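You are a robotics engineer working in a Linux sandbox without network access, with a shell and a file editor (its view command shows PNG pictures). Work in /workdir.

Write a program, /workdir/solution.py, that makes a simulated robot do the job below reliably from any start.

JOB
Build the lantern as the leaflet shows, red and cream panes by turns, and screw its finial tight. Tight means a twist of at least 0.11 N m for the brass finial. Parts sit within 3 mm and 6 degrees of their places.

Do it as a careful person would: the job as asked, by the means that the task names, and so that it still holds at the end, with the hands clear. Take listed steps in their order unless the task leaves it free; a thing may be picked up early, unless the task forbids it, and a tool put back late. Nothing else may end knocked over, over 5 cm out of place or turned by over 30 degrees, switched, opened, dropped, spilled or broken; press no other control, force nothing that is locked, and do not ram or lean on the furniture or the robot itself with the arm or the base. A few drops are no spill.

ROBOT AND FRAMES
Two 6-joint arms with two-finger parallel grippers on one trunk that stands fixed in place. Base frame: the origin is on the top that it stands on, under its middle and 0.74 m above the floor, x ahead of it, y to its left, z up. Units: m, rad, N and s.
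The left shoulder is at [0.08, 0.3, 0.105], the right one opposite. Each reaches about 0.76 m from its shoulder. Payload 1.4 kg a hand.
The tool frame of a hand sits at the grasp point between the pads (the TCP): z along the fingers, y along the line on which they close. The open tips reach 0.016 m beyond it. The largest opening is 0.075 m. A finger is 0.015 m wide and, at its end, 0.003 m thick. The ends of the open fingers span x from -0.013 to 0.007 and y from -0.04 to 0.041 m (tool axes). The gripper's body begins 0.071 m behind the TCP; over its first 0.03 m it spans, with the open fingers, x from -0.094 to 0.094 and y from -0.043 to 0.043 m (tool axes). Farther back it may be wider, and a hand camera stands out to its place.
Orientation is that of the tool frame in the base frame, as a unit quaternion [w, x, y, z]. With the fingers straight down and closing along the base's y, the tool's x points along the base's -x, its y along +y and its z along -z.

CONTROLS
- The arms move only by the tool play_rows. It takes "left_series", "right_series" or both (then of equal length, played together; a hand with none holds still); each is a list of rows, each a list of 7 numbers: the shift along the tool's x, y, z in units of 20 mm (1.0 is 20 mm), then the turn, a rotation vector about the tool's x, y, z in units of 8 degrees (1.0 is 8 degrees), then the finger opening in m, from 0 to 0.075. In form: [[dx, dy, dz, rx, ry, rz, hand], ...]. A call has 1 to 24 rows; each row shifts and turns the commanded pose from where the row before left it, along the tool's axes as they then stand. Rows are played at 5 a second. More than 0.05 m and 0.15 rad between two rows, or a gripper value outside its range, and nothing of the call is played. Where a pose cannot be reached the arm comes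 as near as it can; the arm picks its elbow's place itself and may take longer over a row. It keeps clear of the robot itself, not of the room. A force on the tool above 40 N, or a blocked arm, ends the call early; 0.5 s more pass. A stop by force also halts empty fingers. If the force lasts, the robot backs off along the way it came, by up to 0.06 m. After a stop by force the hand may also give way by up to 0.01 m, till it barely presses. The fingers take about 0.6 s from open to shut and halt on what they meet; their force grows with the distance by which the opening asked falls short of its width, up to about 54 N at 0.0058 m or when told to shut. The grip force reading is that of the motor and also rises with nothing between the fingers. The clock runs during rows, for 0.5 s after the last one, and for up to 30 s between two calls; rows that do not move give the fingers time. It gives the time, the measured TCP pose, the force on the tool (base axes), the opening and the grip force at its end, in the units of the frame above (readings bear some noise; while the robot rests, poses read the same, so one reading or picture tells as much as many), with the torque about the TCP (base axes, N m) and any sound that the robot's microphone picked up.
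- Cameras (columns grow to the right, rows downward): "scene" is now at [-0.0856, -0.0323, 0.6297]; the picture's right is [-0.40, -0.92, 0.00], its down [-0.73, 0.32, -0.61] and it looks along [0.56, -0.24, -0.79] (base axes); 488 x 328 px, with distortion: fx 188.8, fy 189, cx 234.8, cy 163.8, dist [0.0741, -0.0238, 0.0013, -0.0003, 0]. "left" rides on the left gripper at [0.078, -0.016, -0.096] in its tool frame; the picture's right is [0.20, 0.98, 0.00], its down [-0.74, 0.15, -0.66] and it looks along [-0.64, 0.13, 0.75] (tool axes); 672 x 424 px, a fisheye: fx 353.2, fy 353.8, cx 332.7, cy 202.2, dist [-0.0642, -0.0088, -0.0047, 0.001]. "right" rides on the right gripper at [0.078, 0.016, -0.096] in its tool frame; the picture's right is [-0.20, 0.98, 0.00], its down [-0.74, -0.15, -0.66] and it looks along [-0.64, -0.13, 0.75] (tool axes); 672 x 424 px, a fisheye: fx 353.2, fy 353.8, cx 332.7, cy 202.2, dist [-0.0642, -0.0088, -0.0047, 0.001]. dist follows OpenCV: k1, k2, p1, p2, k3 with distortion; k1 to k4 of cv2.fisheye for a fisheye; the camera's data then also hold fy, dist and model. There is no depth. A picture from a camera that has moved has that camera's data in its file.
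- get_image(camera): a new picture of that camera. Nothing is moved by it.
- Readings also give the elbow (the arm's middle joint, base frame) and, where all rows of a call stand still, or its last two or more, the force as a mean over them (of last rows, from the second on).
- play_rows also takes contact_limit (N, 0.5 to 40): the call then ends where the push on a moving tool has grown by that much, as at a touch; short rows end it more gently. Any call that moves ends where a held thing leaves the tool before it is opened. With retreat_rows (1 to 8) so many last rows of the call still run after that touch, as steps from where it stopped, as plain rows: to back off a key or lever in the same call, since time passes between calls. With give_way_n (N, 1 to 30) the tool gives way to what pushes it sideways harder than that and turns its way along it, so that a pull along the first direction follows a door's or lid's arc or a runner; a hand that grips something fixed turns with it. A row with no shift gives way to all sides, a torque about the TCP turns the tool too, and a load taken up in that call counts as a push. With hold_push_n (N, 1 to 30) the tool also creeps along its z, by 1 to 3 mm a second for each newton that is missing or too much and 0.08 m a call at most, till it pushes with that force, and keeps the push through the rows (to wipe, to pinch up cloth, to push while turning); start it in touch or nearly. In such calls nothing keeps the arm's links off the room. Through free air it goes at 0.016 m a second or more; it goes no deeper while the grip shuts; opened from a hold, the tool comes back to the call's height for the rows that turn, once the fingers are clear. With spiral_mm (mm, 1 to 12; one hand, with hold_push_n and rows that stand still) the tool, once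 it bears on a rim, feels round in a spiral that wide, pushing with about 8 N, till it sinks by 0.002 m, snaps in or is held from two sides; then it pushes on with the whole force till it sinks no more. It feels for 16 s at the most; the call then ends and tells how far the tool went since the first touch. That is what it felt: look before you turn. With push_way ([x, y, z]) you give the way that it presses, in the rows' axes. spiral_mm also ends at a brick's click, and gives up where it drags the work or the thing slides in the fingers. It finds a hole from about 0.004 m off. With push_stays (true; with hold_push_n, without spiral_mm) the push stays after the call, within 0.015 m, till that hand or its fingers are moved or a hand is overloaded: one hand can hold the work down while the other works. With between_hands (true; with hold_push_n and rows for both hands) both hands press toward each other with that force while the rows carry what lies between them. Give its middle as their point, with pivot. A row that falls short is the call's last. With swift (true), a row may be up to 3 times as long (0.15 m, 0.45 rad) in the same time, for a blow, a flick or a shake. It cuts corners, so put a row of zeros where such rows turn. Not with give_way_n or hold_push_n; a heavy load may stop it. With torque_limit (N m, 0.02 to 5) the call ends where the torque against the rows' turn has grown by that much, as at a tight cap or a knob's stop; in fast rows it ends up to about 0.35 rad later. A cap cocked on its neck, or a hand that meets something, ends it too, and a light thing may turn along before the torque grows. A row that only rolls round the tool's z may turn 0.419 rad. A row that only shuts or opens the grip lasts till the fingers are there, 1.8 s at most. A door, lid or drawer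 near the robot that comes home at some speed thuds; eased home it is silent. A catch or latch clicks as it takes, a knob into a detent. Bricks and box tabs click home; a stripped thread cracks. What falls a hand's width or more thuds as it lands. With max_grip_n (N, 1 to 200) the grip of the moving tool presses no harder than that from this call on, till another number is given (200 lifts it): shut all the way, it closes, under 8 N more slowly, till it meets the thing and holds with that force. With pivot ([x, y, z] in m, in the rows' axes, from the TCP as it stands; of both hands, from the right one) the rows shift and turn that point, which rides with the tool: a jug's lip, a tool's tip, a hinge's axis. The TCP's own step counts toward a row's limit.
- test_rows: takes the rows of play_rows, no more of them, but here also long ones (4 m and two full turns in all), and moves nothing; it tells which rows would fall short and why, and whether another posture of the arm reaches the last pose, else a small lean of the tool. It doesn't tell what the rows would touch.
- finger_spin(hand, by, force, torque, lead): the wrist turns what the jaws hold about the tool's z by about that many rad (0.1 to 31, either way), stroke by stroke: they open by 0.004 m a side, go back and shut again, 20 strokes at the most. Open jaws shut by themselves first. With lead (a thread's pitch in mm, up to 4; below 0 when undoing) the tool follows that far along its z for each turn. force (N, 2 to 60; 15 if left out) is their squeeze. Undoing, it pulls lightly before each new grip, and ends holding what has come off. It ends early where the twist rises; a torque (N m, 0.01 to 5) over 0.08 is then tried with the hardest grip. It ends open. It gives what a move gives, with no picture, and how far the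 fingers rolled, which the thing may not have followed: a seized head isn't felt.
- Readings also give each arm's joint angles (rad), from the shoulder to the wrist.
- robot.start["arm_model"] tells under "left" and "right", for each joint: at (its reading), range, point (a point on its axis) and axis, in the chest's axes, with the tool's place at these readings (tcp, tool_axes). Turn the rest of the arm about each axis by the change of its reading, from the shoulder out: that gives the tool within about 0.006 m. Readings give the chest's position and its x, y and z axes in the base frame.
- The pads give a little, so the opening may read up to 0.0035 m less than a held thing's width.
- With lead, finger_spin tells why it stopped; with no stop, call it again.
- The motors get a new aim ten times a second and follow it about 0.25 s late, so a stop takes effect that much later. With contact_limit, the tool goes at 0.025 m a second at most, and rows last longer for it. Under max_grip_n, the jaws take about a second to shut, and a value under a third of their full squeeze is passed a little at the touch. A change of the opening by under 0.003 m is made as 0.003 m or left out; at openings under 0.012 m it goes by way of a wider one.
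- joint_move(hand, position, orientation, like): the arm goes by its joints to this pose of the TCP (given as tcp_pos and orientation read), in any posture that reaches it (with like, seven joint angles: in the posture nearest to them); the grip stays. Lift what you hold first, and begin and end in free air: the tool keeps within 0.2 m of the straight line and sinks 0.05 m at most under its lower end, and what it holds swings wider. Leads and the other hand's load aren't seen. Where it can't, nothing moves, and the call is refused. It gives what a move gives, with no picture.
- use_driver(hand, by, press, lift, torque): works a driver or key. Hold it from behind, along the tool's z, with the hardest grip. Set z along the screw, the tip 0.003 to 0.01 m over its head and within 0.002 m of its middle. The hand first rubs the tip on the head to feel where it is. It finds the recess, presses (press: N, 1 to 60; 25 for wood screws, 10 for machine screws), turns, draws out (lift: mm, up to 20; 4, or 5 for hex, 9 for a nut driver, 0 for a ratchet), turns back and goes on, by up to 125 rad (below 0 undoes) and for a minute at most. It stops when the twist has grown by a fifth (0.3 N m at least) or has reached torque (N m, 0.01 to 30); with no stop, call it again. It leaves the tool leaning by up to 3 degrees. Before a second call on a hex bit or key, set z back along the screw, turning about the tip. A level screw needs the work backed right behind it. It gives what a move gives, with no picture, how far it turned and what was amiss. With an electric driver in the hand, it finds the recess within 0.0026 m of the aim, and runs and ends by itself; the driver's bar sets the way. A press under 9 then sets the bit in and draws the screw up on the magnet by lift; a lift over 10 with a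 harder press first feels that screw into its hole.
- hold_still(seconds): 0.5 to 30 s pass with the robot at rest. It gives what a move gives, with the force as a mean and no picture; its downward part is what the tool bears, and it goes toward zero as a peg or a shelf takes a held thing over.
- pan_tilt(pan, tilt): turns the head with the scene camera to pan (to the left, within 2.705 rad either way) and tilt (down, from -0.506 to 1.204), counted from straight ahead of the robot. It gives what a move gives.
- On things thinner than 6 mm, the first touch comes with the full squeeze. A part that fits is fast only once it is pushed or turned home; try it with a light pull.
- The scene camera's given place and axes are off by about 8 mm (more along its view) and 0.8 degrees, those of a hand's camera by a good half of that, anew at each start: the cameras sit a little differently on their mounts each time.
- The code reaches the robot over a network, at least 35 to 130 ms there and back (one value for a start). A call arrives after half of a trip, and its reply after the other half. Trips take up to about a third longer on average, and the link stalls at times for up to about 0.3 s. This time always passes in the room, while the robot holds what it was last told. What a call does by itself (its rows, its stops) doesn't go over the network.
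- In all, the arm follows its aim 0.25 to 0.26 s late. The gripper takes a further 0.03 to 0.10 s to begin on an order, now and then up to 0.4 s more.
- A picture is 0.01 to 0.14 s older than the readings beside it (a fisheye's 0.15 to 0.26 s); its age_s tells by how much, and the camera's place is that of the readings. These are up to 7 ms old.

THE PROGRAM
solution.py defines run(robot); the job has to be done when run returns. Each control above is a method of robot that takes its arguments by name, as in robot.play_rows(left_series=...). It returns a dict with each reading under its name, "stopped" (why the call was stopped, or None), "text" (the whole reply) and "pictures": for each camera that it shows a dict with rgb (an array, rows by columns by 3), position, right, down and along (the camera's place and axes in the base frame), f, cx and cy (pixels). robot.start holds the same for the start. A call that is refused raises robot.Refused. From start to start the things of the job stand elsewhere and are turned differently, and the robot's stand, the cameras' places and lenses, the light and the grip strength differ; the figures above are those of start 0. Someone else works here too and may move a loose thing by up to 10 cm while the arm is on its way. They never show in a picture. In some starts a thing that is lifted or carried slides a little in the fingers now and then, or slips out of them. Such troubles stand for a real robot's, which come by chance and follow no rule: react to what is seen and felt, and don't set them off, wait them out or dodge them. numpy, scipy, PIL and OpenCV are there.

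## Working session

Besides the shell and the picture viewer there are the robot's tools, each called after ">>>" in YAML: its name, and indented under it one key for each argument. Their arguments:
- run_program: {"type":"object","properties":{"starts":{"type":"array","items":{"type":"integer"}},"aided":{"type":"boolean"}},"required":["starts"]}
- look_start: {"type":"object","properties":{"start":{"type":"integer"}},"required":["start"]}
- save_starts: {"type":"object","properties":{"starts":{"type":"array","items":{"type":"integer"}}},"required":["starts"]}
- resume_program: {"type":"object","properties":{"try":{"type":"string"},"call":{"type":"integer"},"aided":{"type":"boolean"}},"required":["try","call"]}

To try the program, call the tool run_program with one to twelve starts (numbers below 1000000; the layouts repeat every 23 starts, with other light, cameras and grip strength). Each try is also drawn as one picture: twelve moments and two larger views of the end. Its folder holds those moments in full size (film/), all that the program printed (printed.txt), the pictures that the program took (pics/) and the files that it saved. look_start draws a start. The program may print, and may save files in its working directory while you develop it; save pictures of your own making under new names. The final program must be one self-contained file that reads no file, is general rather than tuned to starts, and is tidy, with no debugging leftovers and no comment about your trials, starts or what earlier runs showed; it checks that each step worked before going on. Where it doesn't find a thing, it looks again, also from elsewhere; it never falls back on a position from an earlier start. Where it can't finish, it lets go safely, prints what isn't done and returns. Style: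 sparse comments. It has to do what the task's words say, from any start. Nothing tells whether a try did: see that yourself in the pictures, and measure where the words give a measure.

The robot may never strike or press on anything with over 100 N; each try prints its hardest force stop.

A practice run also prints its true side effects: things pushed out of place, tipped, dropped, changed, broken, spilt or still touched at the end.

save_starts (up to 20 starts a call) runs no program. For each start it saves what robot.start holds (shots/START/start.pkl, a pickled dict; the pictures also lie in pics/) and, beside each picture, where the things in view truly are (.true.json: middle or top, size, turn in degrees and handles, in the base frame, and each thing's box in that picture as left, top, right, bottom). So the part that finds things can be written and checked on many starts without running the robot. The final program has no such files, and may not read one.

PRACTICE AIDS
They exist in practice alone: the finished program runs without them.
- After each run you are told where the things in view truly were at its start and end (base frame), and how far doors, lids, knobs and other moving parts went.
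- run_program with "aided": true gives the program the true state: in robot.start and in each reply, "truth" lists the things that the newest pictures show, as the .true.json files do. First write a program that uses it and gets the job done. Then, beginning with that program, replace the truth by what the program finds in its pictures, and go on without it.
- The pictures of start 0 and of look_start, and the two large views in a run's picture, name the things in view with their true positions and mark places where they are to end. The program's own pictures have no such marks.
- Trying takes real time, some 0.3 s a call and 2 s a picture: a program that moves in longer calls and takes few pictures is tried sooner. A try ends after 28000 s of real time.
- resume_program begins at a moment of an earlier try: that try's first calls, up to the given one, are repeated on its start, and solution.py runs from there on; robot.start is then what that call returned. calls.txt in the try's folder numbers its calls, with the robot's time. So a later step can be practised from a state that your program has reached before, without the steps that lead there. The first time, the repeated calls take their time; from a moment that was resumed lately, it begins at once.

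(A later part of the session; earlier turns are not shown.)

```bash
cd /workdir && cat src/a_geom.py src/b_vision.py src/c_models.py
```

```text
"""Builds the table lantern: candle, six posts, red panes, cream panes, roof, finial.

The right hand does the work. Every part is placed by fitting a model of it to
pictures, since the arm's own readings are off by several millimetres and degrees.
"""
import copy
import functools
import itertools

import cv2
import numpy as np
from scipy.optimize import least_squares
from scipy.spatial.transform import Rotation

MM = 1e-3
DEG = np.pi / 180
X, Y, Z = np.eye(3)


# ---------------------------------------------------------------- rigid motions

def unit(v):
    v = np.asarray(v, float)
    return v / (np.linalg.norm(v, axis=-1, keepdims=True) + 1e-15)


def length(v):
    return float(np.linalg.norm(v))


def skew(v):
    return np.array([[0, -v[2], v[1]], [v[2], 0, -v[0]], [-v[1], v[0], 0.0]])


def rot(v):
    a = length(v)
    if a < 1e-12:
        return np.eye(3)
    k = skew(np.asarray(v) / a)
    return np.eye(3) + np.sin(a) * k + (1 - np.cos(a)) * k @ k


def rotvec(r):
    return Rotation.from_matrix(r[:3, :3]).as_rotvec()


def pose(p=(0, 0, 0), r=None):
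    t = np.eye(4)
    t[:3, 3] = p
    if r is not None:
        t[:3, :3] = r
    return t


def flat(x, y, yaw=0.0, z=0.0):
    return pose((x, y, z), rot(Z * yaw))


def inv(t):
    return pose(-t[:3, :3].T @ t[:3, 3], t[:3, :3].T)


def apply(t, points):
    return np.asarray(points) @ t[:3, :3].T + t[:3, 3]


def shifted(t, d):
    return pose(d) @ t


def nudged(t, d):
    """The pose shifted by d[:3] and turned by d[3:], in its own axes."""
    return t @ pose(d[:3], rot(d[3:]))


def gap(a, b):
    """The nudge that takes pose a to pose b."""
    d = inv(a) @ b
    return np.r_[d[:3, 3], rotvec(d)]


def turned(t, v, about):
    return pose(about) @ pose(r=rot(v)) @ pose(-np.asarray(about)) @ t


def swing(a, b):
    """The smallest turn that takes direction a to direction b."""
    axis = np.cross(a, b)
    return unit(axis) * np.arctan2(length(axis), np.dot(a, b))


def wrap(a, period=2 * np.pi):
    return (a + period / 2) % period - period / 2


def heading(v):
    return float(np.arctan2(v[1], v[0]))


def bearing(a):
    return np.array([np.cos(a), np.sin(a), 0.0])


def lean(t):
    return float(np.arccos(np.clip(t[2, 2], -1, 1)))


def hand_axes(yaw, tilt=0.0):
    """Fingers down, then tilted towards the heading yaw; the camera is behind."""
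    return rot(Z * yaw) @ rot(-Y * tilt) @ np.diag([-1.0, 1.0, -1.0])


# ---------------------------------------------------------------- arm kinematics

JOINT_RANGE = np.array([[-2.583, 3.019], [-1.536, 2.059], [0.035, 3.054],
                        [-1.536, 1.536], [0.035, 3.107], [-2.059, 2.059]])
SIGN = {"right": 1.0, "left": -1.0}
UPPER_ARM, FOREARM, WRIST = 0.264, np.array([-0.06, 0.0, 0.245]), 0.074
HAND = np.array([0.044, 0.0, 0.1663])


def shoulder(side):
    return np.array([0.06, -0.3 * SIGN[side], 0.105])


def chain(side, q):
    """The tool's pose, a point on each joint's axis, and the axes."""
    s = SIGN[side]
    r1 = rot(Z * s * q[0])
    p1 = shoulder(side)
    p2 = p1 + r1[:, 0] * 0.02
    p3 = p2 + r1 @ rot(Y * q[1])[:, 2] * UPPER_ARM
    p4 = p3 + r1 @ rot(Y * (q[1] + q[2])) @ FOREARM
    r4 = r1 @ rot(Y * (q[1] + q[2] + q[3]))
    p5 = p4 + r4[:, 2] * WRIST
    r6 = r4 @ rot(X * s * (q[4] - np.pi / 2)) @ rot(Z * s * q[5])
    axes = np.array([s * Z, r1[:, 1], r1[:, 1], r1[:, 1], s * r4[:, 0], s * r6[:, 2]])
    return pose(p5 + r6 @ HAND, r6), np.array([p1, p2, p3, p4, p5, p5]), axes


def forward(side, q):
    return chain(side, q)[0]


def inverse(side, t):
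    """Joint angles for a tool pose, and how far they stay within their ranges."""
    s = SIGN[side]
    w = t[:3, 3] - t[:3, :3] @ HAND - shoulder(side)
    a = heading(w)
    m = rot(-Z * a) @ t[:3, :3]
    sway = np.arcsin(np.clip(m[1, 2], -1, 1))
    pitch = np.arctan2(m[0, 2], m[2, 2]) % (2 * np.pi)
    roll = heading(((rot(Y * pitch) @ rot(-X * sway)).T @ m)[:, 0])
    u = np.hypot(w[0], w[1]) - 0.02 - WRIST * np.sin(pitch)
    v = w[2] - WRIST * np.cos(pitch)
    fore = length(FOREARM)
    c = (u * u + v * v - UPPER_ARM ** 2 - fore ** 2) / (2 * UPPER_ARM * fore)
    bend = np.arccos(np.clip(c, -1, 1))
    q2 = np.arctan2(u, v) - np.arctan2(fore * np.sin(bend), UPPER_ARM + fore * np.cos(bend))
    q3 = bend + np.arctan2(-FOREARM[0], FOREARM[2])
    q = np.array([s * a, q2, q3, pitch - q2 - q3, np.pi / 2 - s * sway, s * roll])
    room = min((q - JOINT_RANGE[:, 0]).min(), (JOINT_RANGE[:, 1] - q).min(), 2 * (0.96 - c))
    return q, room


def bearing_from(side, p):
    return heading(np.asarray(p)[:2] - shoulder(side)[:2])


def radius_from(side, p):
    return length(np.asarray(p)[:2] - shoulder(side)[:2])


# ---------------------------------------------------------------- pictures

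def ramp(x, low, high):
    return np.clip((x - low) / (high - low), 0, 1)


# By the log of red over green, the log of green over blue, and the brightness.
TINTS = {
    "wood": lambda u, v, b: ramp(u, 0.33, 0.47),
    "brass": lambda u, v, b: ramp(v - u, 0.25, 0.5) * ramp(b, 20, 35),
    "white": lambda u, v, b: ramp(u + v, 0.34, 0.24) * ramp(b, 45, 70),
    "red": lambda u, v, b: ramp(u - v, 0.55, 0.8),
}


class Picture:
    def __init__(self, data):
        self.rgb = np.asarray(data["rgb"], np.float32)
        self.soft = cv2.GaussianBlur(self.rgb, (0, 0), 0.6)
        u, _, v = np.linalg.svd(np.array([data["right"], data["down"], data["along"]], float).T)
        self.read = pose(data["position"], u @ v)
        self.pose = self.read
        self.f = np.array([data["f"], data.get("fy", data["f"])], float)
        self.c = np.array([data["cx"], data["cy"]], float)
        self.k = np.r_[np.asarray(data.get("dist", []), float), np.zeros(5)][:5]
        self.fisheye = data.get("model") == "fisheye"
        self.size = np.array(self.rgb.shape[1::-1])
        self.blind = np.zeros(self.rgb.shape[:2], np.uint8)
        self.tints = {}

    def tint(self, name):
        """How much each pixel looks like a material, from 0 to 1."""
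        if name not in self.tints:
            r, g, b = np.moveaxis(np.log(self.soft + 4), -1, 0)
            self.tints[name] = TINTS[name](r - g, g - b, self.soft.max(2)).astype(np.float32)
        return self.tints[name]

    def pixels(self, c):
        """Pixels of points given in the camera's axes."""
        k = self.k
        if self.fisheye:
            r = np.hypot(c[..., 0], c[..., 1]) + 1e-12
            t = np.minimum(np.arctan2(r, c[..., 2]), 1.35)
            s = t * t
            m = c[..., :2] * (t * (1 + s * (k[0] + s * (k[1] + s * (k[2] + s * k[3])))) / r)[..., None]
        else:
            x, y = (c[..., i] / np.maximum(c[..., 2], 1e-3) for i in (0, 1))
            s = np.minimum(x * x + y * y, 3.0)
            g = 1 + s * (k[0] + s * (k[1] + s * k[4]))
            m = np.stack([x * g + 2 * k[2] * x * y + k[3] * (s + 2 * x * x),
                          y * g + 2 * k[3] * x * y + k[2] * (s + 2 * y * y)], -1)
        return m * self.f + self.c

    def project(self, points):
        return self.pixels(apply(inv(self.pose), points))

    def rays(self, uv):
        """Unit rays through pixels, in the camera's axes."""
        uv = np.asarray(uv, float)
        m = (uv - self.c) / self.f
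        for _ in range(25):
            if self.fisheye:
                t = np.linalg.norm(m, axis=-1, keepdims=True)
                c = np.concatenate([unit(m) * np.sin(t), np.cos(t)], -1)
            else:
                c = unit(np.concatenate([m, np.ones_like(m[..., :1])], -1))
            m = m + 0.8 * (uv - self.pixels(c)) / self.f
        return c

    def on_level(self, uv, z):
        d = self.rays(uv) @ self.pose[:3, :3].T
        return self.pose[:3, 3] + d * ((z - self.pose[2, 3]) / np.minimum(d[..., 2], -1e-3))[..., None]

    def usable(self, uv, border=4):
        inside = ((uv > border) & (uv < self.size - 1 - border)).all(-1)
        if self.fisheye:
            inside &= np.linalg.norm(uv - self.c, axis=-1) < 0.49 * self.size[0]
        i = np.clip(np.rint(uv), 0, self.size - 1).astype(int)
        return inside & (self.blind[i[..., 1], i[..., 0]] == 0)

    def sample(self, uv, image=None):
        image = self.soft if image is None else image
        m = np.ascontiguousarray(uv, np.float32).reshape(-1, 2)
        count = len(m)
        m = np.vstack([m, np.zeros((-count % 512 + 512, 2), np.float32)]).reshape(-1, 512, 2)
        out = cv2.remap(image, m, None, cv2.INTER_LINEAR, borderMode=cv2.BORDER_REPLICATE)
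        return out.reshape((-1,) + image.shape[2:])[:count].reshape(uv.shape[:-1] + image.shape[2:])


# ---------------------------------------------------------------- models and their fit

# Colour steps across an edge, seen from its inner side to its outer side.
BRIGHTER = np.array([0.33, 0.33, 0.33])
GREENER = np.array([0.0, 1.0, 0.0])
BLUER = np.array([-0.5, 0.0, 1.3])
REDDER = np.array([1.5, -1.0, -0.5])
TO_BRASS = np.array([-0.1, 1.2, -0.6])
ANY = np.zeros(3)
OUTER, RING, HOLE, FOOT, HEAD, PIN, SILK, RIB = range(1, 9)


def marks_of(points, along, outward, step, tag):
    """Rows of point, direction, outer side, colour step and tag."""
    n = len(points)
    return np.hstack([np.broadcast_to(a, (n, 3)) for a in (points, along, outward, step)] + [np.full((n, 1), tag)])


def spaced(a, b, count):
    a, b = np.asarray(a, float), np.asarray(b, float)
    return a + (b - a) * (np.arange(count)[:, None] + 0.5) / count


class Model:
    """Edges to look for, convex solids that hide them, and balls (x, y, z, radius) for its bulk."""

    def __init__(self):
        self.marks = np.zeros((0, 13))
        self.contours = []
        self.solids = []
        self.balls = np.zeros((0, 4))

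    def line(self, a, b, outward, step, count, tag=0):
        self.marks = np.vstack([self.marks, marks_of(spaced(a, b, count), unit(np.subtract(b, a)), outward, step, tag)])

    def circle(self, centre, r, step, count, tag=0, outward=None):
        a = np.arange(count) * 2 * np.pi / count
        out = np.c_[np.cos(a), np.sin(a), 0 * a]
        rows = marks_of(np.asarray(centre) + r * out, np.cross(Z, out), out if outward is None else outward, step, tag)
        self.marks = np.vstack([self.marks, rows])

    def round(self, r0, z0, r1, z1, step, count, tag=0):
        """The outline of a cone or cylinder about the z axis."""
        r, z = spaced((r0, z0), (r1, z1), count).T
        slope = (r1 - r0) / (z1 - z0)

        def contour(eye):
            c = (r + slope * (eye[2] - z)) / max(length(eye[:2]), 1e-6)
            ok = np.tile(np.abs(c) < 0.95, 2)
            a = heading(eye) + np.outer([-1, 1], np.arccos(c.clip(-1, 1))).ravel()
            out = np.c_[np.cos(a), np.sin(a), 0 * a]
            points = out * np.tile(r, 2)[:, None] + np.outer(np.tile(z, 2), Z)
            return marks_of(points, unit(Z + slope * out), out, step, tag)[ok]

        self.contours.append(contour)

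    def rim(self, r, z, below, above, step, count, tag=0):
        """A round edge between faces with (r, z) normals, which counts where just one of them is seen."""
        a = np.arange(count) * 2 * np.pi / count
        out = np.c_[np.cos(a), np.sin(a), 0 * a]
        points, faces = out * r + z * Z, [out * n[0] + Z * n[1] for n in (below, above)]
        rows = marks_of(points, np.cross(Z, out), sum(faces), step, tag)
        self.contours.append(lambda eye: rows[np.prod([((eye - points) * n).sum(1) for n in faces], 0) < 0])

    def lathe(self, profile, step, spacing):
        """A solid turned about the z axis, from (r, z) points in mm that go up its side."""
        p = np.array([(0, profile[0][1])] + profile + [(0, profile[-1][1])]) * MM
        normals = unit(np.diff(p, axis=0)[:, ::-1] * [1, -1])
        for (r0, z0), (r1, z1), below, above in zip(p[1:], p[2:], normals, normals[1:]):
            if below[0] * above[1] - below[1] * above[0] > 0:
                self.rim(r0, z0, below, above, step, 4 + int(r0 / 0.0004), OUTER)
            if z1 > z0:
                self.round(r0, z0, r1, z1, step, 1 + int((z1 - z0) / spacing), OUTER)
                self.prism((0, 0), r0, z0, r1, z1, 16 if max(r0, r1) > 0.005 else 8)

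    def rod(self, a, b, r, step, count, tag=0):
        points, along = np.tile(spaced(a, b, count), (2, 1)), unit(np.subtract(b, a))
        sides = np.repeat([-1.0, 1.0], count)[:, None]

        def contour(eye):
            out = unit(np.cross(along, eye - points)) * sides
            return marks_of(points + r * out, along, out, step, tag)

        self.contours.append(contour)

    def crease(self, a, b, face, other, step, count, tag=0):
        """An edge between two faces, which counts where just one of them is seen."""
        rows = marks_of(spaced(a, b, count), unit(np.subtract(b, a)), np.add(face, other), step, tag)
        self.contours.append(lambda eye: rows[:count * int(np.dot(face, eye - a) * np.dot(other, eye - a) < 0)])

    def prism(self, centre, r0, z0, r1, z1, sides=12):
        a = (np.arange(sides) + 0.5) * 2 * np.pi / sides
        c = np.cos(np.pi / sides)

        def walls(r, slope):
            n = np.c_[np.cos(a), np.sin(a), np.full(sides, -slope)]
            return np.c_[n, n[:, :2] @ np.asarray(centre)[:2] + r * c - slope * z0] / np.hypot(1, slope)

        slope = (r1 - r0) / (z1 - z0) * c
        bounds = [walls(max(r0, r1), 0.0)] * int(abs(slope) > 1)
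        self.solids.append(np.vstack([walls(r0, slope), *bounds, [0, 0, 1, z1], [0, 0, -1, -z0]]))

    def box(self, low, high, t=np.eye(4)):
        self.solids.append(box_solid(low, high, t))

    def include(self, other, t):
        def contour(eye):
            m = other.seen_from(apply(inv(t), eye))
            return np.hstack([apply(t, m[:, :3]), m[:, 3:6] @ t[:3, :3].T, m[:, 6:9] @ t[:3, :3].T, m[:, 9:]])

        self.contours.append(contour)
        self.solids += [moved_solid(s, t) for s in other.solids]
        return self

    def seen_from(self, eye):
        return np.vstack([self.marks] + [contour(eye) for contour in self.contours])


def strung(a, b, count, radius=0.0):
    t = np.linspace(0, 1, count)[:, None]
    return np.c_[np.asarray(a) * (1 - t) + np.asarray(b) * t, np.full(count, radius)]


def moved_balls(balls, t):
    return np.c_[apply(t, balls[:, :3]), balls[:, 3]]


def box_solid(low, high, t=np.eye(4)):
    return moved_solid(np.c_[np.vstack([np.eye(3), -np.eye(3)]), np.r_[high, -np.asarray(low)]], t)


def moved_solid(planes, t):
    n = planes[:, :3] @ t[:3, :3].T
    return np.c_[n, planes[:, 3] + n @ t[:3, 3]]


def hidden(points, eye, solids, grow=-0.0003):
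    out = np.zeros(len(points), bool)
    d = eye - points
    for s in solids:
        k = d @ s[:, :3].T
        k[np.abs(k) < 1e-12] = 1e-12
        t = (s[:, 3] + grow - points @ s[:, :3].T) / k
        out |= np.where(k < 0, t, 0).max(1).clip(0) < np.where(k > 0, t, 1).min(1).clip(None, 1)
    return out


def find_edges(pic, uv, normal, step, reach):
    """For each mark the offset along its normal of the best colour step, and its strength."""
    s = np.arange(-reach - 1.5, reach + 1.51, 0.5)
    along = normal[:, ::-1] * [1, -1]
    grid = (uv[:, None, None] + normal[:, None, None] * s[None, :, None, None]
            + along[:, None, None] * np.array([-1.2, 0, 1.2])[None, None, :, None])
    v = pic.sample(grid).mean(2)
    rise = v[:, 4:] - v[:, :-4]
    signed = np.abs(step).sum(1) > 0
    g = np.where(signed[:, None], (rise * step[:, None]).sum(2), np.linalg.norm(rise, axis=2) * 0.6)
    s = s[2:-2]
    peak = np.zeros_like(g, bool)
    peak[:, 1:-1] = (g[:, 1:-1] >= g[:, :-2]) & (g[:, 1:-1] > g[:, 2:])
    strength = g / (6 + 0.1 * v[:, 2:-2].mean(2))
    merit = np.where(peak, np.tanh(np.maximum(strength, 0) / 2.5) * np.exp(-0.5 * (s / (0.9 * reach)) ** 2), 0)
    k = merit.argmax(1).clip(1, len(s) - 2)
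    i = np.arange(len(uv))
    a, b, c = g[i, k - 1], g[i, k], g[i, k + 1]
    fine = np.clip(0.5 * (a - c) / np.minimum(a - 2 * b + c, -1e-6), -0.5, 0.5)
    return s[k] + 0.5 * fine, np.where(merit[i, k] > 0, strength[i, k], 0)


class Fit:
    """A model's pose in the base frame, with what the edges tell about it (own axes)."""

    def __init__(self, t, info, pull, match, seen, marks, hits):
        self.pose, self.info, self.pull = t, info, pull
        self.match, self.seen = match, seen
        self.marks, self.hits = marks, hits

    def share(self, tag):
        mine = self.marks[:, 12] == tag
        return float(self.hits[mine].mean()) if mine.sum() >= 3 else 0.0


def outline(pic, model, t, others=()):
    """The marks of a model that a picture should show."""
    to_cam = inv(pic.pose) @ t
    eye = inv(to_cam)[:3, 3]
    marks = model.seen_from(eye)
    marks = marks[pic.usable(pic.pixels(apply(to_cam, marks[:, :3])))]
    marks = marks[~hidden(marks[:, :3], eye, model.solids)]
    beside = marks[:, :3] + 0.0004 * unit(marks[:, 6:9])
    behind = beside + 0.004 * unit(beside - eye)
    if OUTER in marks[:, 12]:
        marks = marks[(marks[:, 12] != OUTER) | ~hidden(behind, 2 * beside - eye, model.solids, 0.0)]
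    if len(others) and len(marks):
        marks = marks[~hidden(apply(t, marks[:, :3]), pic.pose[:3, 3], others, 0.0015)]
    return marks


def edge_rows(pic, marks, t, reach):
    to_cam = inv(pic.pose) @ t
    r = to_cam[:3, :3]
    c = apply(to_cam, marks[:, :3])
    uv = pic.pixels(c)
    slope = np.stack([(pic.pixels(c + 1e-5 * r[:, i]) - uv) / 1e-5 for i in range(3)], -1)
    normal = unit(np.einsum("nij,nj->ni", slope, marks[:, 3:6]))[:, ::-1] * [1, -1]
    side = np.einsum("ni,nij,nj->n", normal, slope, marks[:, 6:9])
    normal = normal * np.where(side < 0, -1, 1)[:, None]
    offset, strength = find_edges(pic, uv, normal, marks[:, 9:12], reach)
    g = np.einsum("ni,nij->nj", normal, slope)
    return np.hstack([g, np.cross(marks[:, :3], g)]), offset, strength


def fit(pics, model, guess, spread, reaches=(4, 3, 2, 2, 1.5), others=(), start=None):
    """Fits a model to the edges in pictures; spread is the guess's 6 x 6 covariance or deviations."""
    pics = pics if isinstance(pics, (list, tuple)) else [pics]
    spread = np.asarray(spread, float)
    prior = np.linalg.inv(spread if spread.ndim == 2 else np.diag(spread ** 2 + 1e-14))
    t = guess if start is None else start
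    for n, reach in enumerate(reaches):
        if n % 2 == 0:
            marks = [outline(p, model, t, others) for p in pics]
        rows = [edge_rows(p, m, t, reach) for p, m in zip(pics, marks) if len(m)]
        if not rows:
            return Fit(t, np.zeros((6, 6)), np.zeros(6), 0.0, 0, np.zeros((0, 13)), np.zeros(0, bool))
        jac, offset, strength = (np.concatenate(a) for a in zip(*rows))
        trust = np.clip((strength - 0.35) / 1.2, 0, 1) / 0.6 ** 2
        d = np.zeros(6)
        for scale in np.geomspace(reach, max(0.5, 0.25 * reach), 5):
            w = trust / (1 + ((offset - jac @ d) / scale) ** 2) ** 2
            info = jac.T @ (jac * w[:, None])
            d = np.linalg.solve(info + prior, jac.T @ (w * offset) + prior @ gap(t, guess))
        t = nudged(t, d)
    miss = offset - jac @ d
    hits = (np.abs(miss) < 0.8) & (strength > 0.6)
    return Fit(t, info, jac.T @ (w * miss), float(hits.mean()), len(hits), np.vstack(marks), hits)


def sweep(pic, model, poses, blur=2.0, others=(), around=None):
    """How well the model's edges meet the picture's at each of many nearby poses."""
    around = poses[len(poses) // 2] if around is None else around
    marks = outline(pic, model, around, others)
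    if len(marks) < 8:
        return np.zeros(len(poses))
    marks = marks[::max(1, len(marks) // 160)]
    image = cv2.GaussianBlur(pic.rgb, (0, 0), blur * 0.6)
    to_cam = inv(pic.pose)
    base = apply(to_cam @ around, marks[:, :3])
    r = (to_cam @ around)[:3, :3]
    uv = pic.pixels(base)
    normal = unit(pic.pixels(base + 1e-5 * marks[:, 3:6] @ r.T) - uv)[:, ::-1] * [1, -1]
    side = ((pic.pixels(base + 1e-5 * marks[:, 6:9] @ r.T) - uv) * normal).sum(1)
    normal = normal * np.where(side < 0, -blur, blur)[:, None] * 0.75
    t = to_cam @ np.asarray(poses)
    uv = pic.pixels(np.einsum("kij,nj->kni", t[:, :3, :3], marks[:, :3]) + t[:, None, :3, 3])
    a, b = pic.sample(uv - normal, image), pic.sample(uv + normal, image)
    signed = np.abs(marks[:, 9:12]).sum(1) > 0
    g = np.where(signed, ((b - a) * marks[:, 9:12]).sum(2), 0.4 * np.linalg.norm(b - a, axis=2))
    return (np.tanh(g / (12 + 0.1 * (a + b).mean(2))) * pic.usable(uv)).mean(1)


def spread_at(frame, deviations, t):
    """The root of the covariance of pose t, where it is uncertain along and about another frame's axes."""
    r, p = (inv(t) @ frame)[:3, :3], (inv(t) @ frame)[:3, 3]
    return np.block([[r, skew(p) @ r], [0 * r, r]]) * deviations


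def hunt(pic, model, guess, frame, deviations, others=(), count=2500):
    """Fits a model that may be far from its guess, by deviations along and about a frame's axes."""
    rng, in_frame, around = np.random.default_rng(0), inv(frame) @ guess, guess
    kept = np.zeros((1, 6))
    for blur, noise in ((9, 1.2), (7, 0.5), (5, 0.25), (3.5, 0.12), (2.5, 0.06)):
        tries = np.vstack([kept, kept[np.arange(count) % len(kept)] + noise * rng.normal(size=(count, 6))])
        moves = np.tile(np.eye(4), (len(tries), 1, 1))
        moves[:, :3, 3] = (tries * deviations)[:, :3]
        moves[:, :3, :3] = Rotation.from_rotvec((tries * deviations)[:, 3:]).as_matrix()
        poses = frame @ moves @ in_frame
        order = np.argsort(0.002 * (tries ** 2).sum(1) - sweep(pic, model, poses, blur, others, around))
        kept, around = tries[order[:40]], poses[order[0]]
    root = spread_at(frame, deviations, around)
    fits = [fit(pic, model, poses[k], root @ root.T / 9, (6, 5, 4, 3, 2, 2, 1.5), others) for k in order[:30:10]]
    return max(fits, key=lambda f: f.match)


# ---------------------------------------------------------------- the parts

BASE_R, SOCKET_R, SOCKET_TOP, FLOOR, RING_TOP = 0.0919, 0.072, 0.031, 0.019, 0.028
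SLOT_R = SOCKET_R * np.cos(30 * DEG)
POST_LENGTH, CANDLE_TOP, FINIAL_R = 0.146, 0.0455, 0.0125
ROOF_Z, HUB_R, HUB_TOP, STUD_TOP = 0.153, 0.0148, 0.058, 0.068
PANE = np.array([0.005, 0.052, 0.132])


def socket_place(k):
    return flat(0, 0, k * 60 * DEG) @ pose((SOCKET_R, 0, FLOOR))


def slot_place(k):
    """x points outwards, through the pane."""
    return flat(0, 0, (k * 60 + 30) * DEG) @ pose((SLOT_R, 0, FLOOR))


def corners(r, count):
    return np.array([r * bearing(2 * np.pi * k / count)[:2] for k in range(count)])


def hexagon_balls(r, z, radius):
    c = np.c_[corners(r, 6), np.full(6, z)]
    return np.vstack([strung(c[k - 1], c[k], 2 + int(r / 0.012), radius)[1:] for k in range(6)])


def make_base():
    m = Model()
    m.balls = np.vstack([hexagon_balls(BASE_R - 0.003, 0.004, 0.004), hexagon_balls(0.079, 0.022, 0.007)])
    m.circle((0, 0, RING_TOP), 0.0192, TO_BRASS, 36, RING)
    m.circle((0, 0, RING_TOP), 0.0231, -TO_BRASS, 36, RING)
    m.prism((0, 0), BASE_R, 0, BASE_R, 0.007, 6)
    m.prism((0, 0), 0.086, 0, 0.086, FLOOR, 6)
    for k in range(6):
        c = socket_place(k)[:3, 3] * [1, 1, 0]
        m.circle(c + SOCKET_TOP * Z, 0.0040, BRIGHTER, 12, HOLE)
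        m.circle(c + SOCKET_TOP * Z, 0.009, ANY, 14)
        m.prism(c, 0.009, 0, 0.009, SOCKET_TOP)
        t = slot_place(k)
        top = SOCKET_TOP - FLOOR - 0.0002
        for s in (-1, 1):
            ends = np.array([[0, -0.025, top], [0, 0.025, top]])
            m.line(*apply(t, ends + X * s * 0.003), t[:3, 0] * s, BRIGHTER, 7)
            m.line(*apply(t, ends + X * s * 0.00625), t[:3, 0] * s, ANY, 6)
            m.box((s * 0.0046 - 0.0016, -0.027, 0), (s * 0.0046 + 0.0016, 0.027, top), t)
        a, b = bearing(k * 60 * DEG), bearing((k + 1) * 60 * DEG)
        for r, z, step in ((BASE_R, 0.0008, GREENER), (BASE_R, 0.007, ANY), (0.0865, FLOOR, ANY)):
            m.line(a * r + z * Z, b * r + z * Z, t[:3, 0] - (z < 0.001) * Z, step, 8)
    return m


# A finger in the tool's axes: z, then the x of its slanted edge and its thickness.
FINGER = np.array([[0.016, -0.005, 0.0027], [0.007, -0.0115, 0.0047], [-0.0105, -0.028, 0.008],
                   [-0.023, -0.040, 0.013], [-0.036, -0.062, 0.019], [-0.056, -0.094, 0.027],
                   [-0.066, -0.094, 0.027]])
FINGER_BACK = 0.007


def finger_corners(opening, s):
    return np.array([[[x, s * (opening / 2 + y), z] for x in (FINGER_BACK, edge) for y in (0, thick)]
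                     for z, edge, thick in FINGER])


def blind_out_hand(pic, tool, opening, margin):
    """Marks the pixels that the hand itself covers."""
    parts = [np.array([[x, y, -0.06] for x in np.linspace(-0.094, 0.012, 6) for y in np.linspace(-0.07, 0.07, 9)]
                      + [[0.012, y, -0.1] for y in np.linspace(-0.07, 0.07, 9)])]
    for s in (-1, 1):
        c = finger_corners(opening, s)
        parts += [np.vstack(pair) for pair in zip(c, c[1:])]
    pic.blind[:] = 0
    for points in parts:
        cv2.fillConvexPoly(pic.blind, cv2.convexHull(np.rint(pic.project(apply(tool, points))).astype(np.int32)), 1)
    pic.blind = cv2.dilate(pic.blind, cv2.getStructuringElement(cv2.MORPH_ELLIPSE, (2 * margin + 1,) * 2))


def make_fingers(opening):
    m = Model()
    for s in (-1, 1):
        c = finger_corners(opening, s)
        for i, count in ((0, 5), (1, 8), (2, 5), (3, 5)):
            m.line(c[i, 1], c[i + 1, 1], s * Y, ANY, count)
        m.line(c[0, 0], c[0, 1], Z, ANY, 3)
        for i, count in ((0, 4), (1, 8)):
            m.line(c[i, 2], c[i + 1, 2], -s * Y, ANY, count)
    return m


def make_post():
    m = Model()
    half = [(1.75, 0), (3.85, 4), (3.85, 12), (6.3, 12)]
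    m.lathe(half + [(r, 146 - z) for r, z in half[::-1]], GREENER, 0.005)
    for end, s, tag in ((0.0, 1, FOOT), (POST_LENGTH, -1, HEAD)):
        m.circle((0, 0, end + s * 0.0174), 0.00645, -TO_BRASS, 20, tag, -s * Z)
        m.circle((0, 0, end + s * 0.02075), 0.00645, -TO_BRASS, 20, tag, s * Z)
    m.balls = np.vstack([strung(0.018 * Z, 0.128 * Z, 14, 0.0065), strung(0.004 * Z, 0.142 * Z, 24, 0.004)])
    return m


def make_pane(to_silk=None):
    m = Model()
    x, y, z, frame = PANE[0] / 2, PANE[1] / 2, PANE[2], 0.004
    m.box((-x, -y, 0), (x, y, z))
    for s, w in itertools.product((-1, 1), repeat=2):
        end = z * (w > 0)
        m.crease((s * x, w * y, 0), (s * x, w * y, z), s * X, w * Y, GREENER, 16)
        m.crease((s * x, -y, end), (s * x, y, end), s * X, w * Z, GREENER, 10)
        m.crease((-x, s * y, end), (x, s * y, end), s * Y, w * Z, GREENER, 4)
        if to_silk is not None:
            inner, end = y - frame, end - w * frame
            m.line((s * x, w * inner, frame), (s * x, w * inner, z - frame), -w * Y, to_silk, 16, SILK)
            m.line((s * x, -inner, end), (s * x, inner, end), -w * Z, to_silk, 10, SILK)
    m.balls = np.vstack([strung((0, w, x), (0, w, z - x), 13, x) for w in np.linspace(x - y, y - x, 6)])
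    return m


def make_candle():
    m = Model()
    m.lathe([(19, 0), (19, CANDLE_TOP / MM)], ANY, 0.005)
    m.circle((0, 0, CANDLE_TOP), 0.019, -Z, 36, RING)
    m.round(0.0043, 0.0523, 0.001, 0.066, BLUER, 4, PIN)
    m.rim(0.0043, 0.0523, (1, -0.4), (1, 0.25), BLUER, 12, PIN)
    m.prism((0, 0), 0.0035, CANDLE_TOP, 0.002, 0.066, 6)
    m.balls = np.vstack([strung((*p, 0.002), (*p, CANDLE_TOP - 0.002), 4, 0.002) for p in corners(0.017, 12)]
                        + [[0, 0, 0.06, 0.006]])
    return m


def make_roof():
    m = Model()
    under, eave = 0.013, 0.017
    ribs = [(0.024, 0.037), (0.0483, 0.0259), (0.085, 0.0187)]
    m.prism((0, 0), BASE_R, under, BASE_R, eave, 6)
    m.prism((0, 0), BASE_R - 0.001, eave, 0.0483, 0.025, 6)
    m.prism((0, 0), 0.0483, 0.025, 0.024, 0.036, 6)
    m.prism((0, 0), HUB_R, under, HUB_R, HUB_TOP, 16)
    m.prism((0, 0), 0.0017, HUB_TOP, 0.0017, STUD_TOP, 6)
    m.circle((0, 0, HUB_TOP), HUB_R, ANY, 28, RING)
    m.circle((0, 0, 0.0361), HUB_R, BRIGHTER, 20)
    m.round(HUB_R, 0.0361, HUB_R, HUB_TOP, BRIGHTER, 5)
    m.round(0.0021, HUB_TOP, 0.0021, STUD_TOP, -TO_BRASS, 4, PIN)
    for k in range(6):
        a, b, out = bearing(k * 60 * DEG), bearing((k + 1) * 60 * DEG), bearing((k * 60 + 30) * DEG)
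        for (r0, z0), (r1, z1) in zip(ribs, ribs[1:]):
            m.rod(a * r0 + z0 * Z, a * r1 + z1 * Z, 0.00086, -TO_BRASS, 6, RIB)
        m.crease(a * BASE_R + eave * Z, b * BASE_R + eave * Z, out, Z + 0.2 * out, GREENER, 12)
        m.crease(a * BASE_R + under * Z, b * BASE_R + under * Z, out, -Z, GREENER, 12)
        m.prism(a * SOCKET_R, 0.009, 0, 0.009, under, 6)
        m.box((-0.005, -0.03, 0), (0.005, 0.03, under), shifted(slot_place(k), -Z * FLOOR))
    m.balls = np.vstack([hexagon_balls(BASE_R - 0.002, 0.015, 0.003), hexagon_balls(SOCKET_R + 0.002, 0.007, 0.007),
                         hexagon_balls(0.05, 0.02, 0.007), hexagon_balls(0.025, 0.025, 0.012)])
    return m


def make_finial():
    m = Model()
    m.lathe([(12.7, 0), (12.7, 12), (9, 12), (11.6, 17.5), (11.9, 20.5), (6, 27.5), (7.2, 31.2), (0.5, 41.5)], BLUER, 0.003)
    m.circle((0, 0, 0), 0.0031, BRIGHTER, 10, HOLE)
    m.balls = np.array([(*p, 0.002, 0.002) for p in corners(0.0107, 10)] + [(0, 0, 0.02, 0.012), (0, 0, 0.035, 0.006)])
    return m


def make_rack(model, places, half):
    m = Model()
    for t in places:
        m.include(model, t)
    m.box(np.multiply(half, [-1, -1, 0]), half)
    return m


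BASE, POST, CANDLE, ROOF, FINIAL = make_base(), make_post(), make_candle(), make_roof(), make_finial()
RED, CREAM = make_pane(REDDER), make_pane(GREENER)
POST_PLACES = [pose((x, y, 0.002)) for x in (-0.023, 0.023) for y in (-0.046, 0, 0.046)]
PANE_PLACES = [pose(((k - 2.5) * 0.045, 0, 0.003)) for k in range(6)]
POST_RACK = make_rack(POST, POST_PLACES, (0.039, 0.065, 0.014))
PANE_RACK = make_rack(make_pane(), PANE_PLACES, (0.128, 0.036, 0.015))
```

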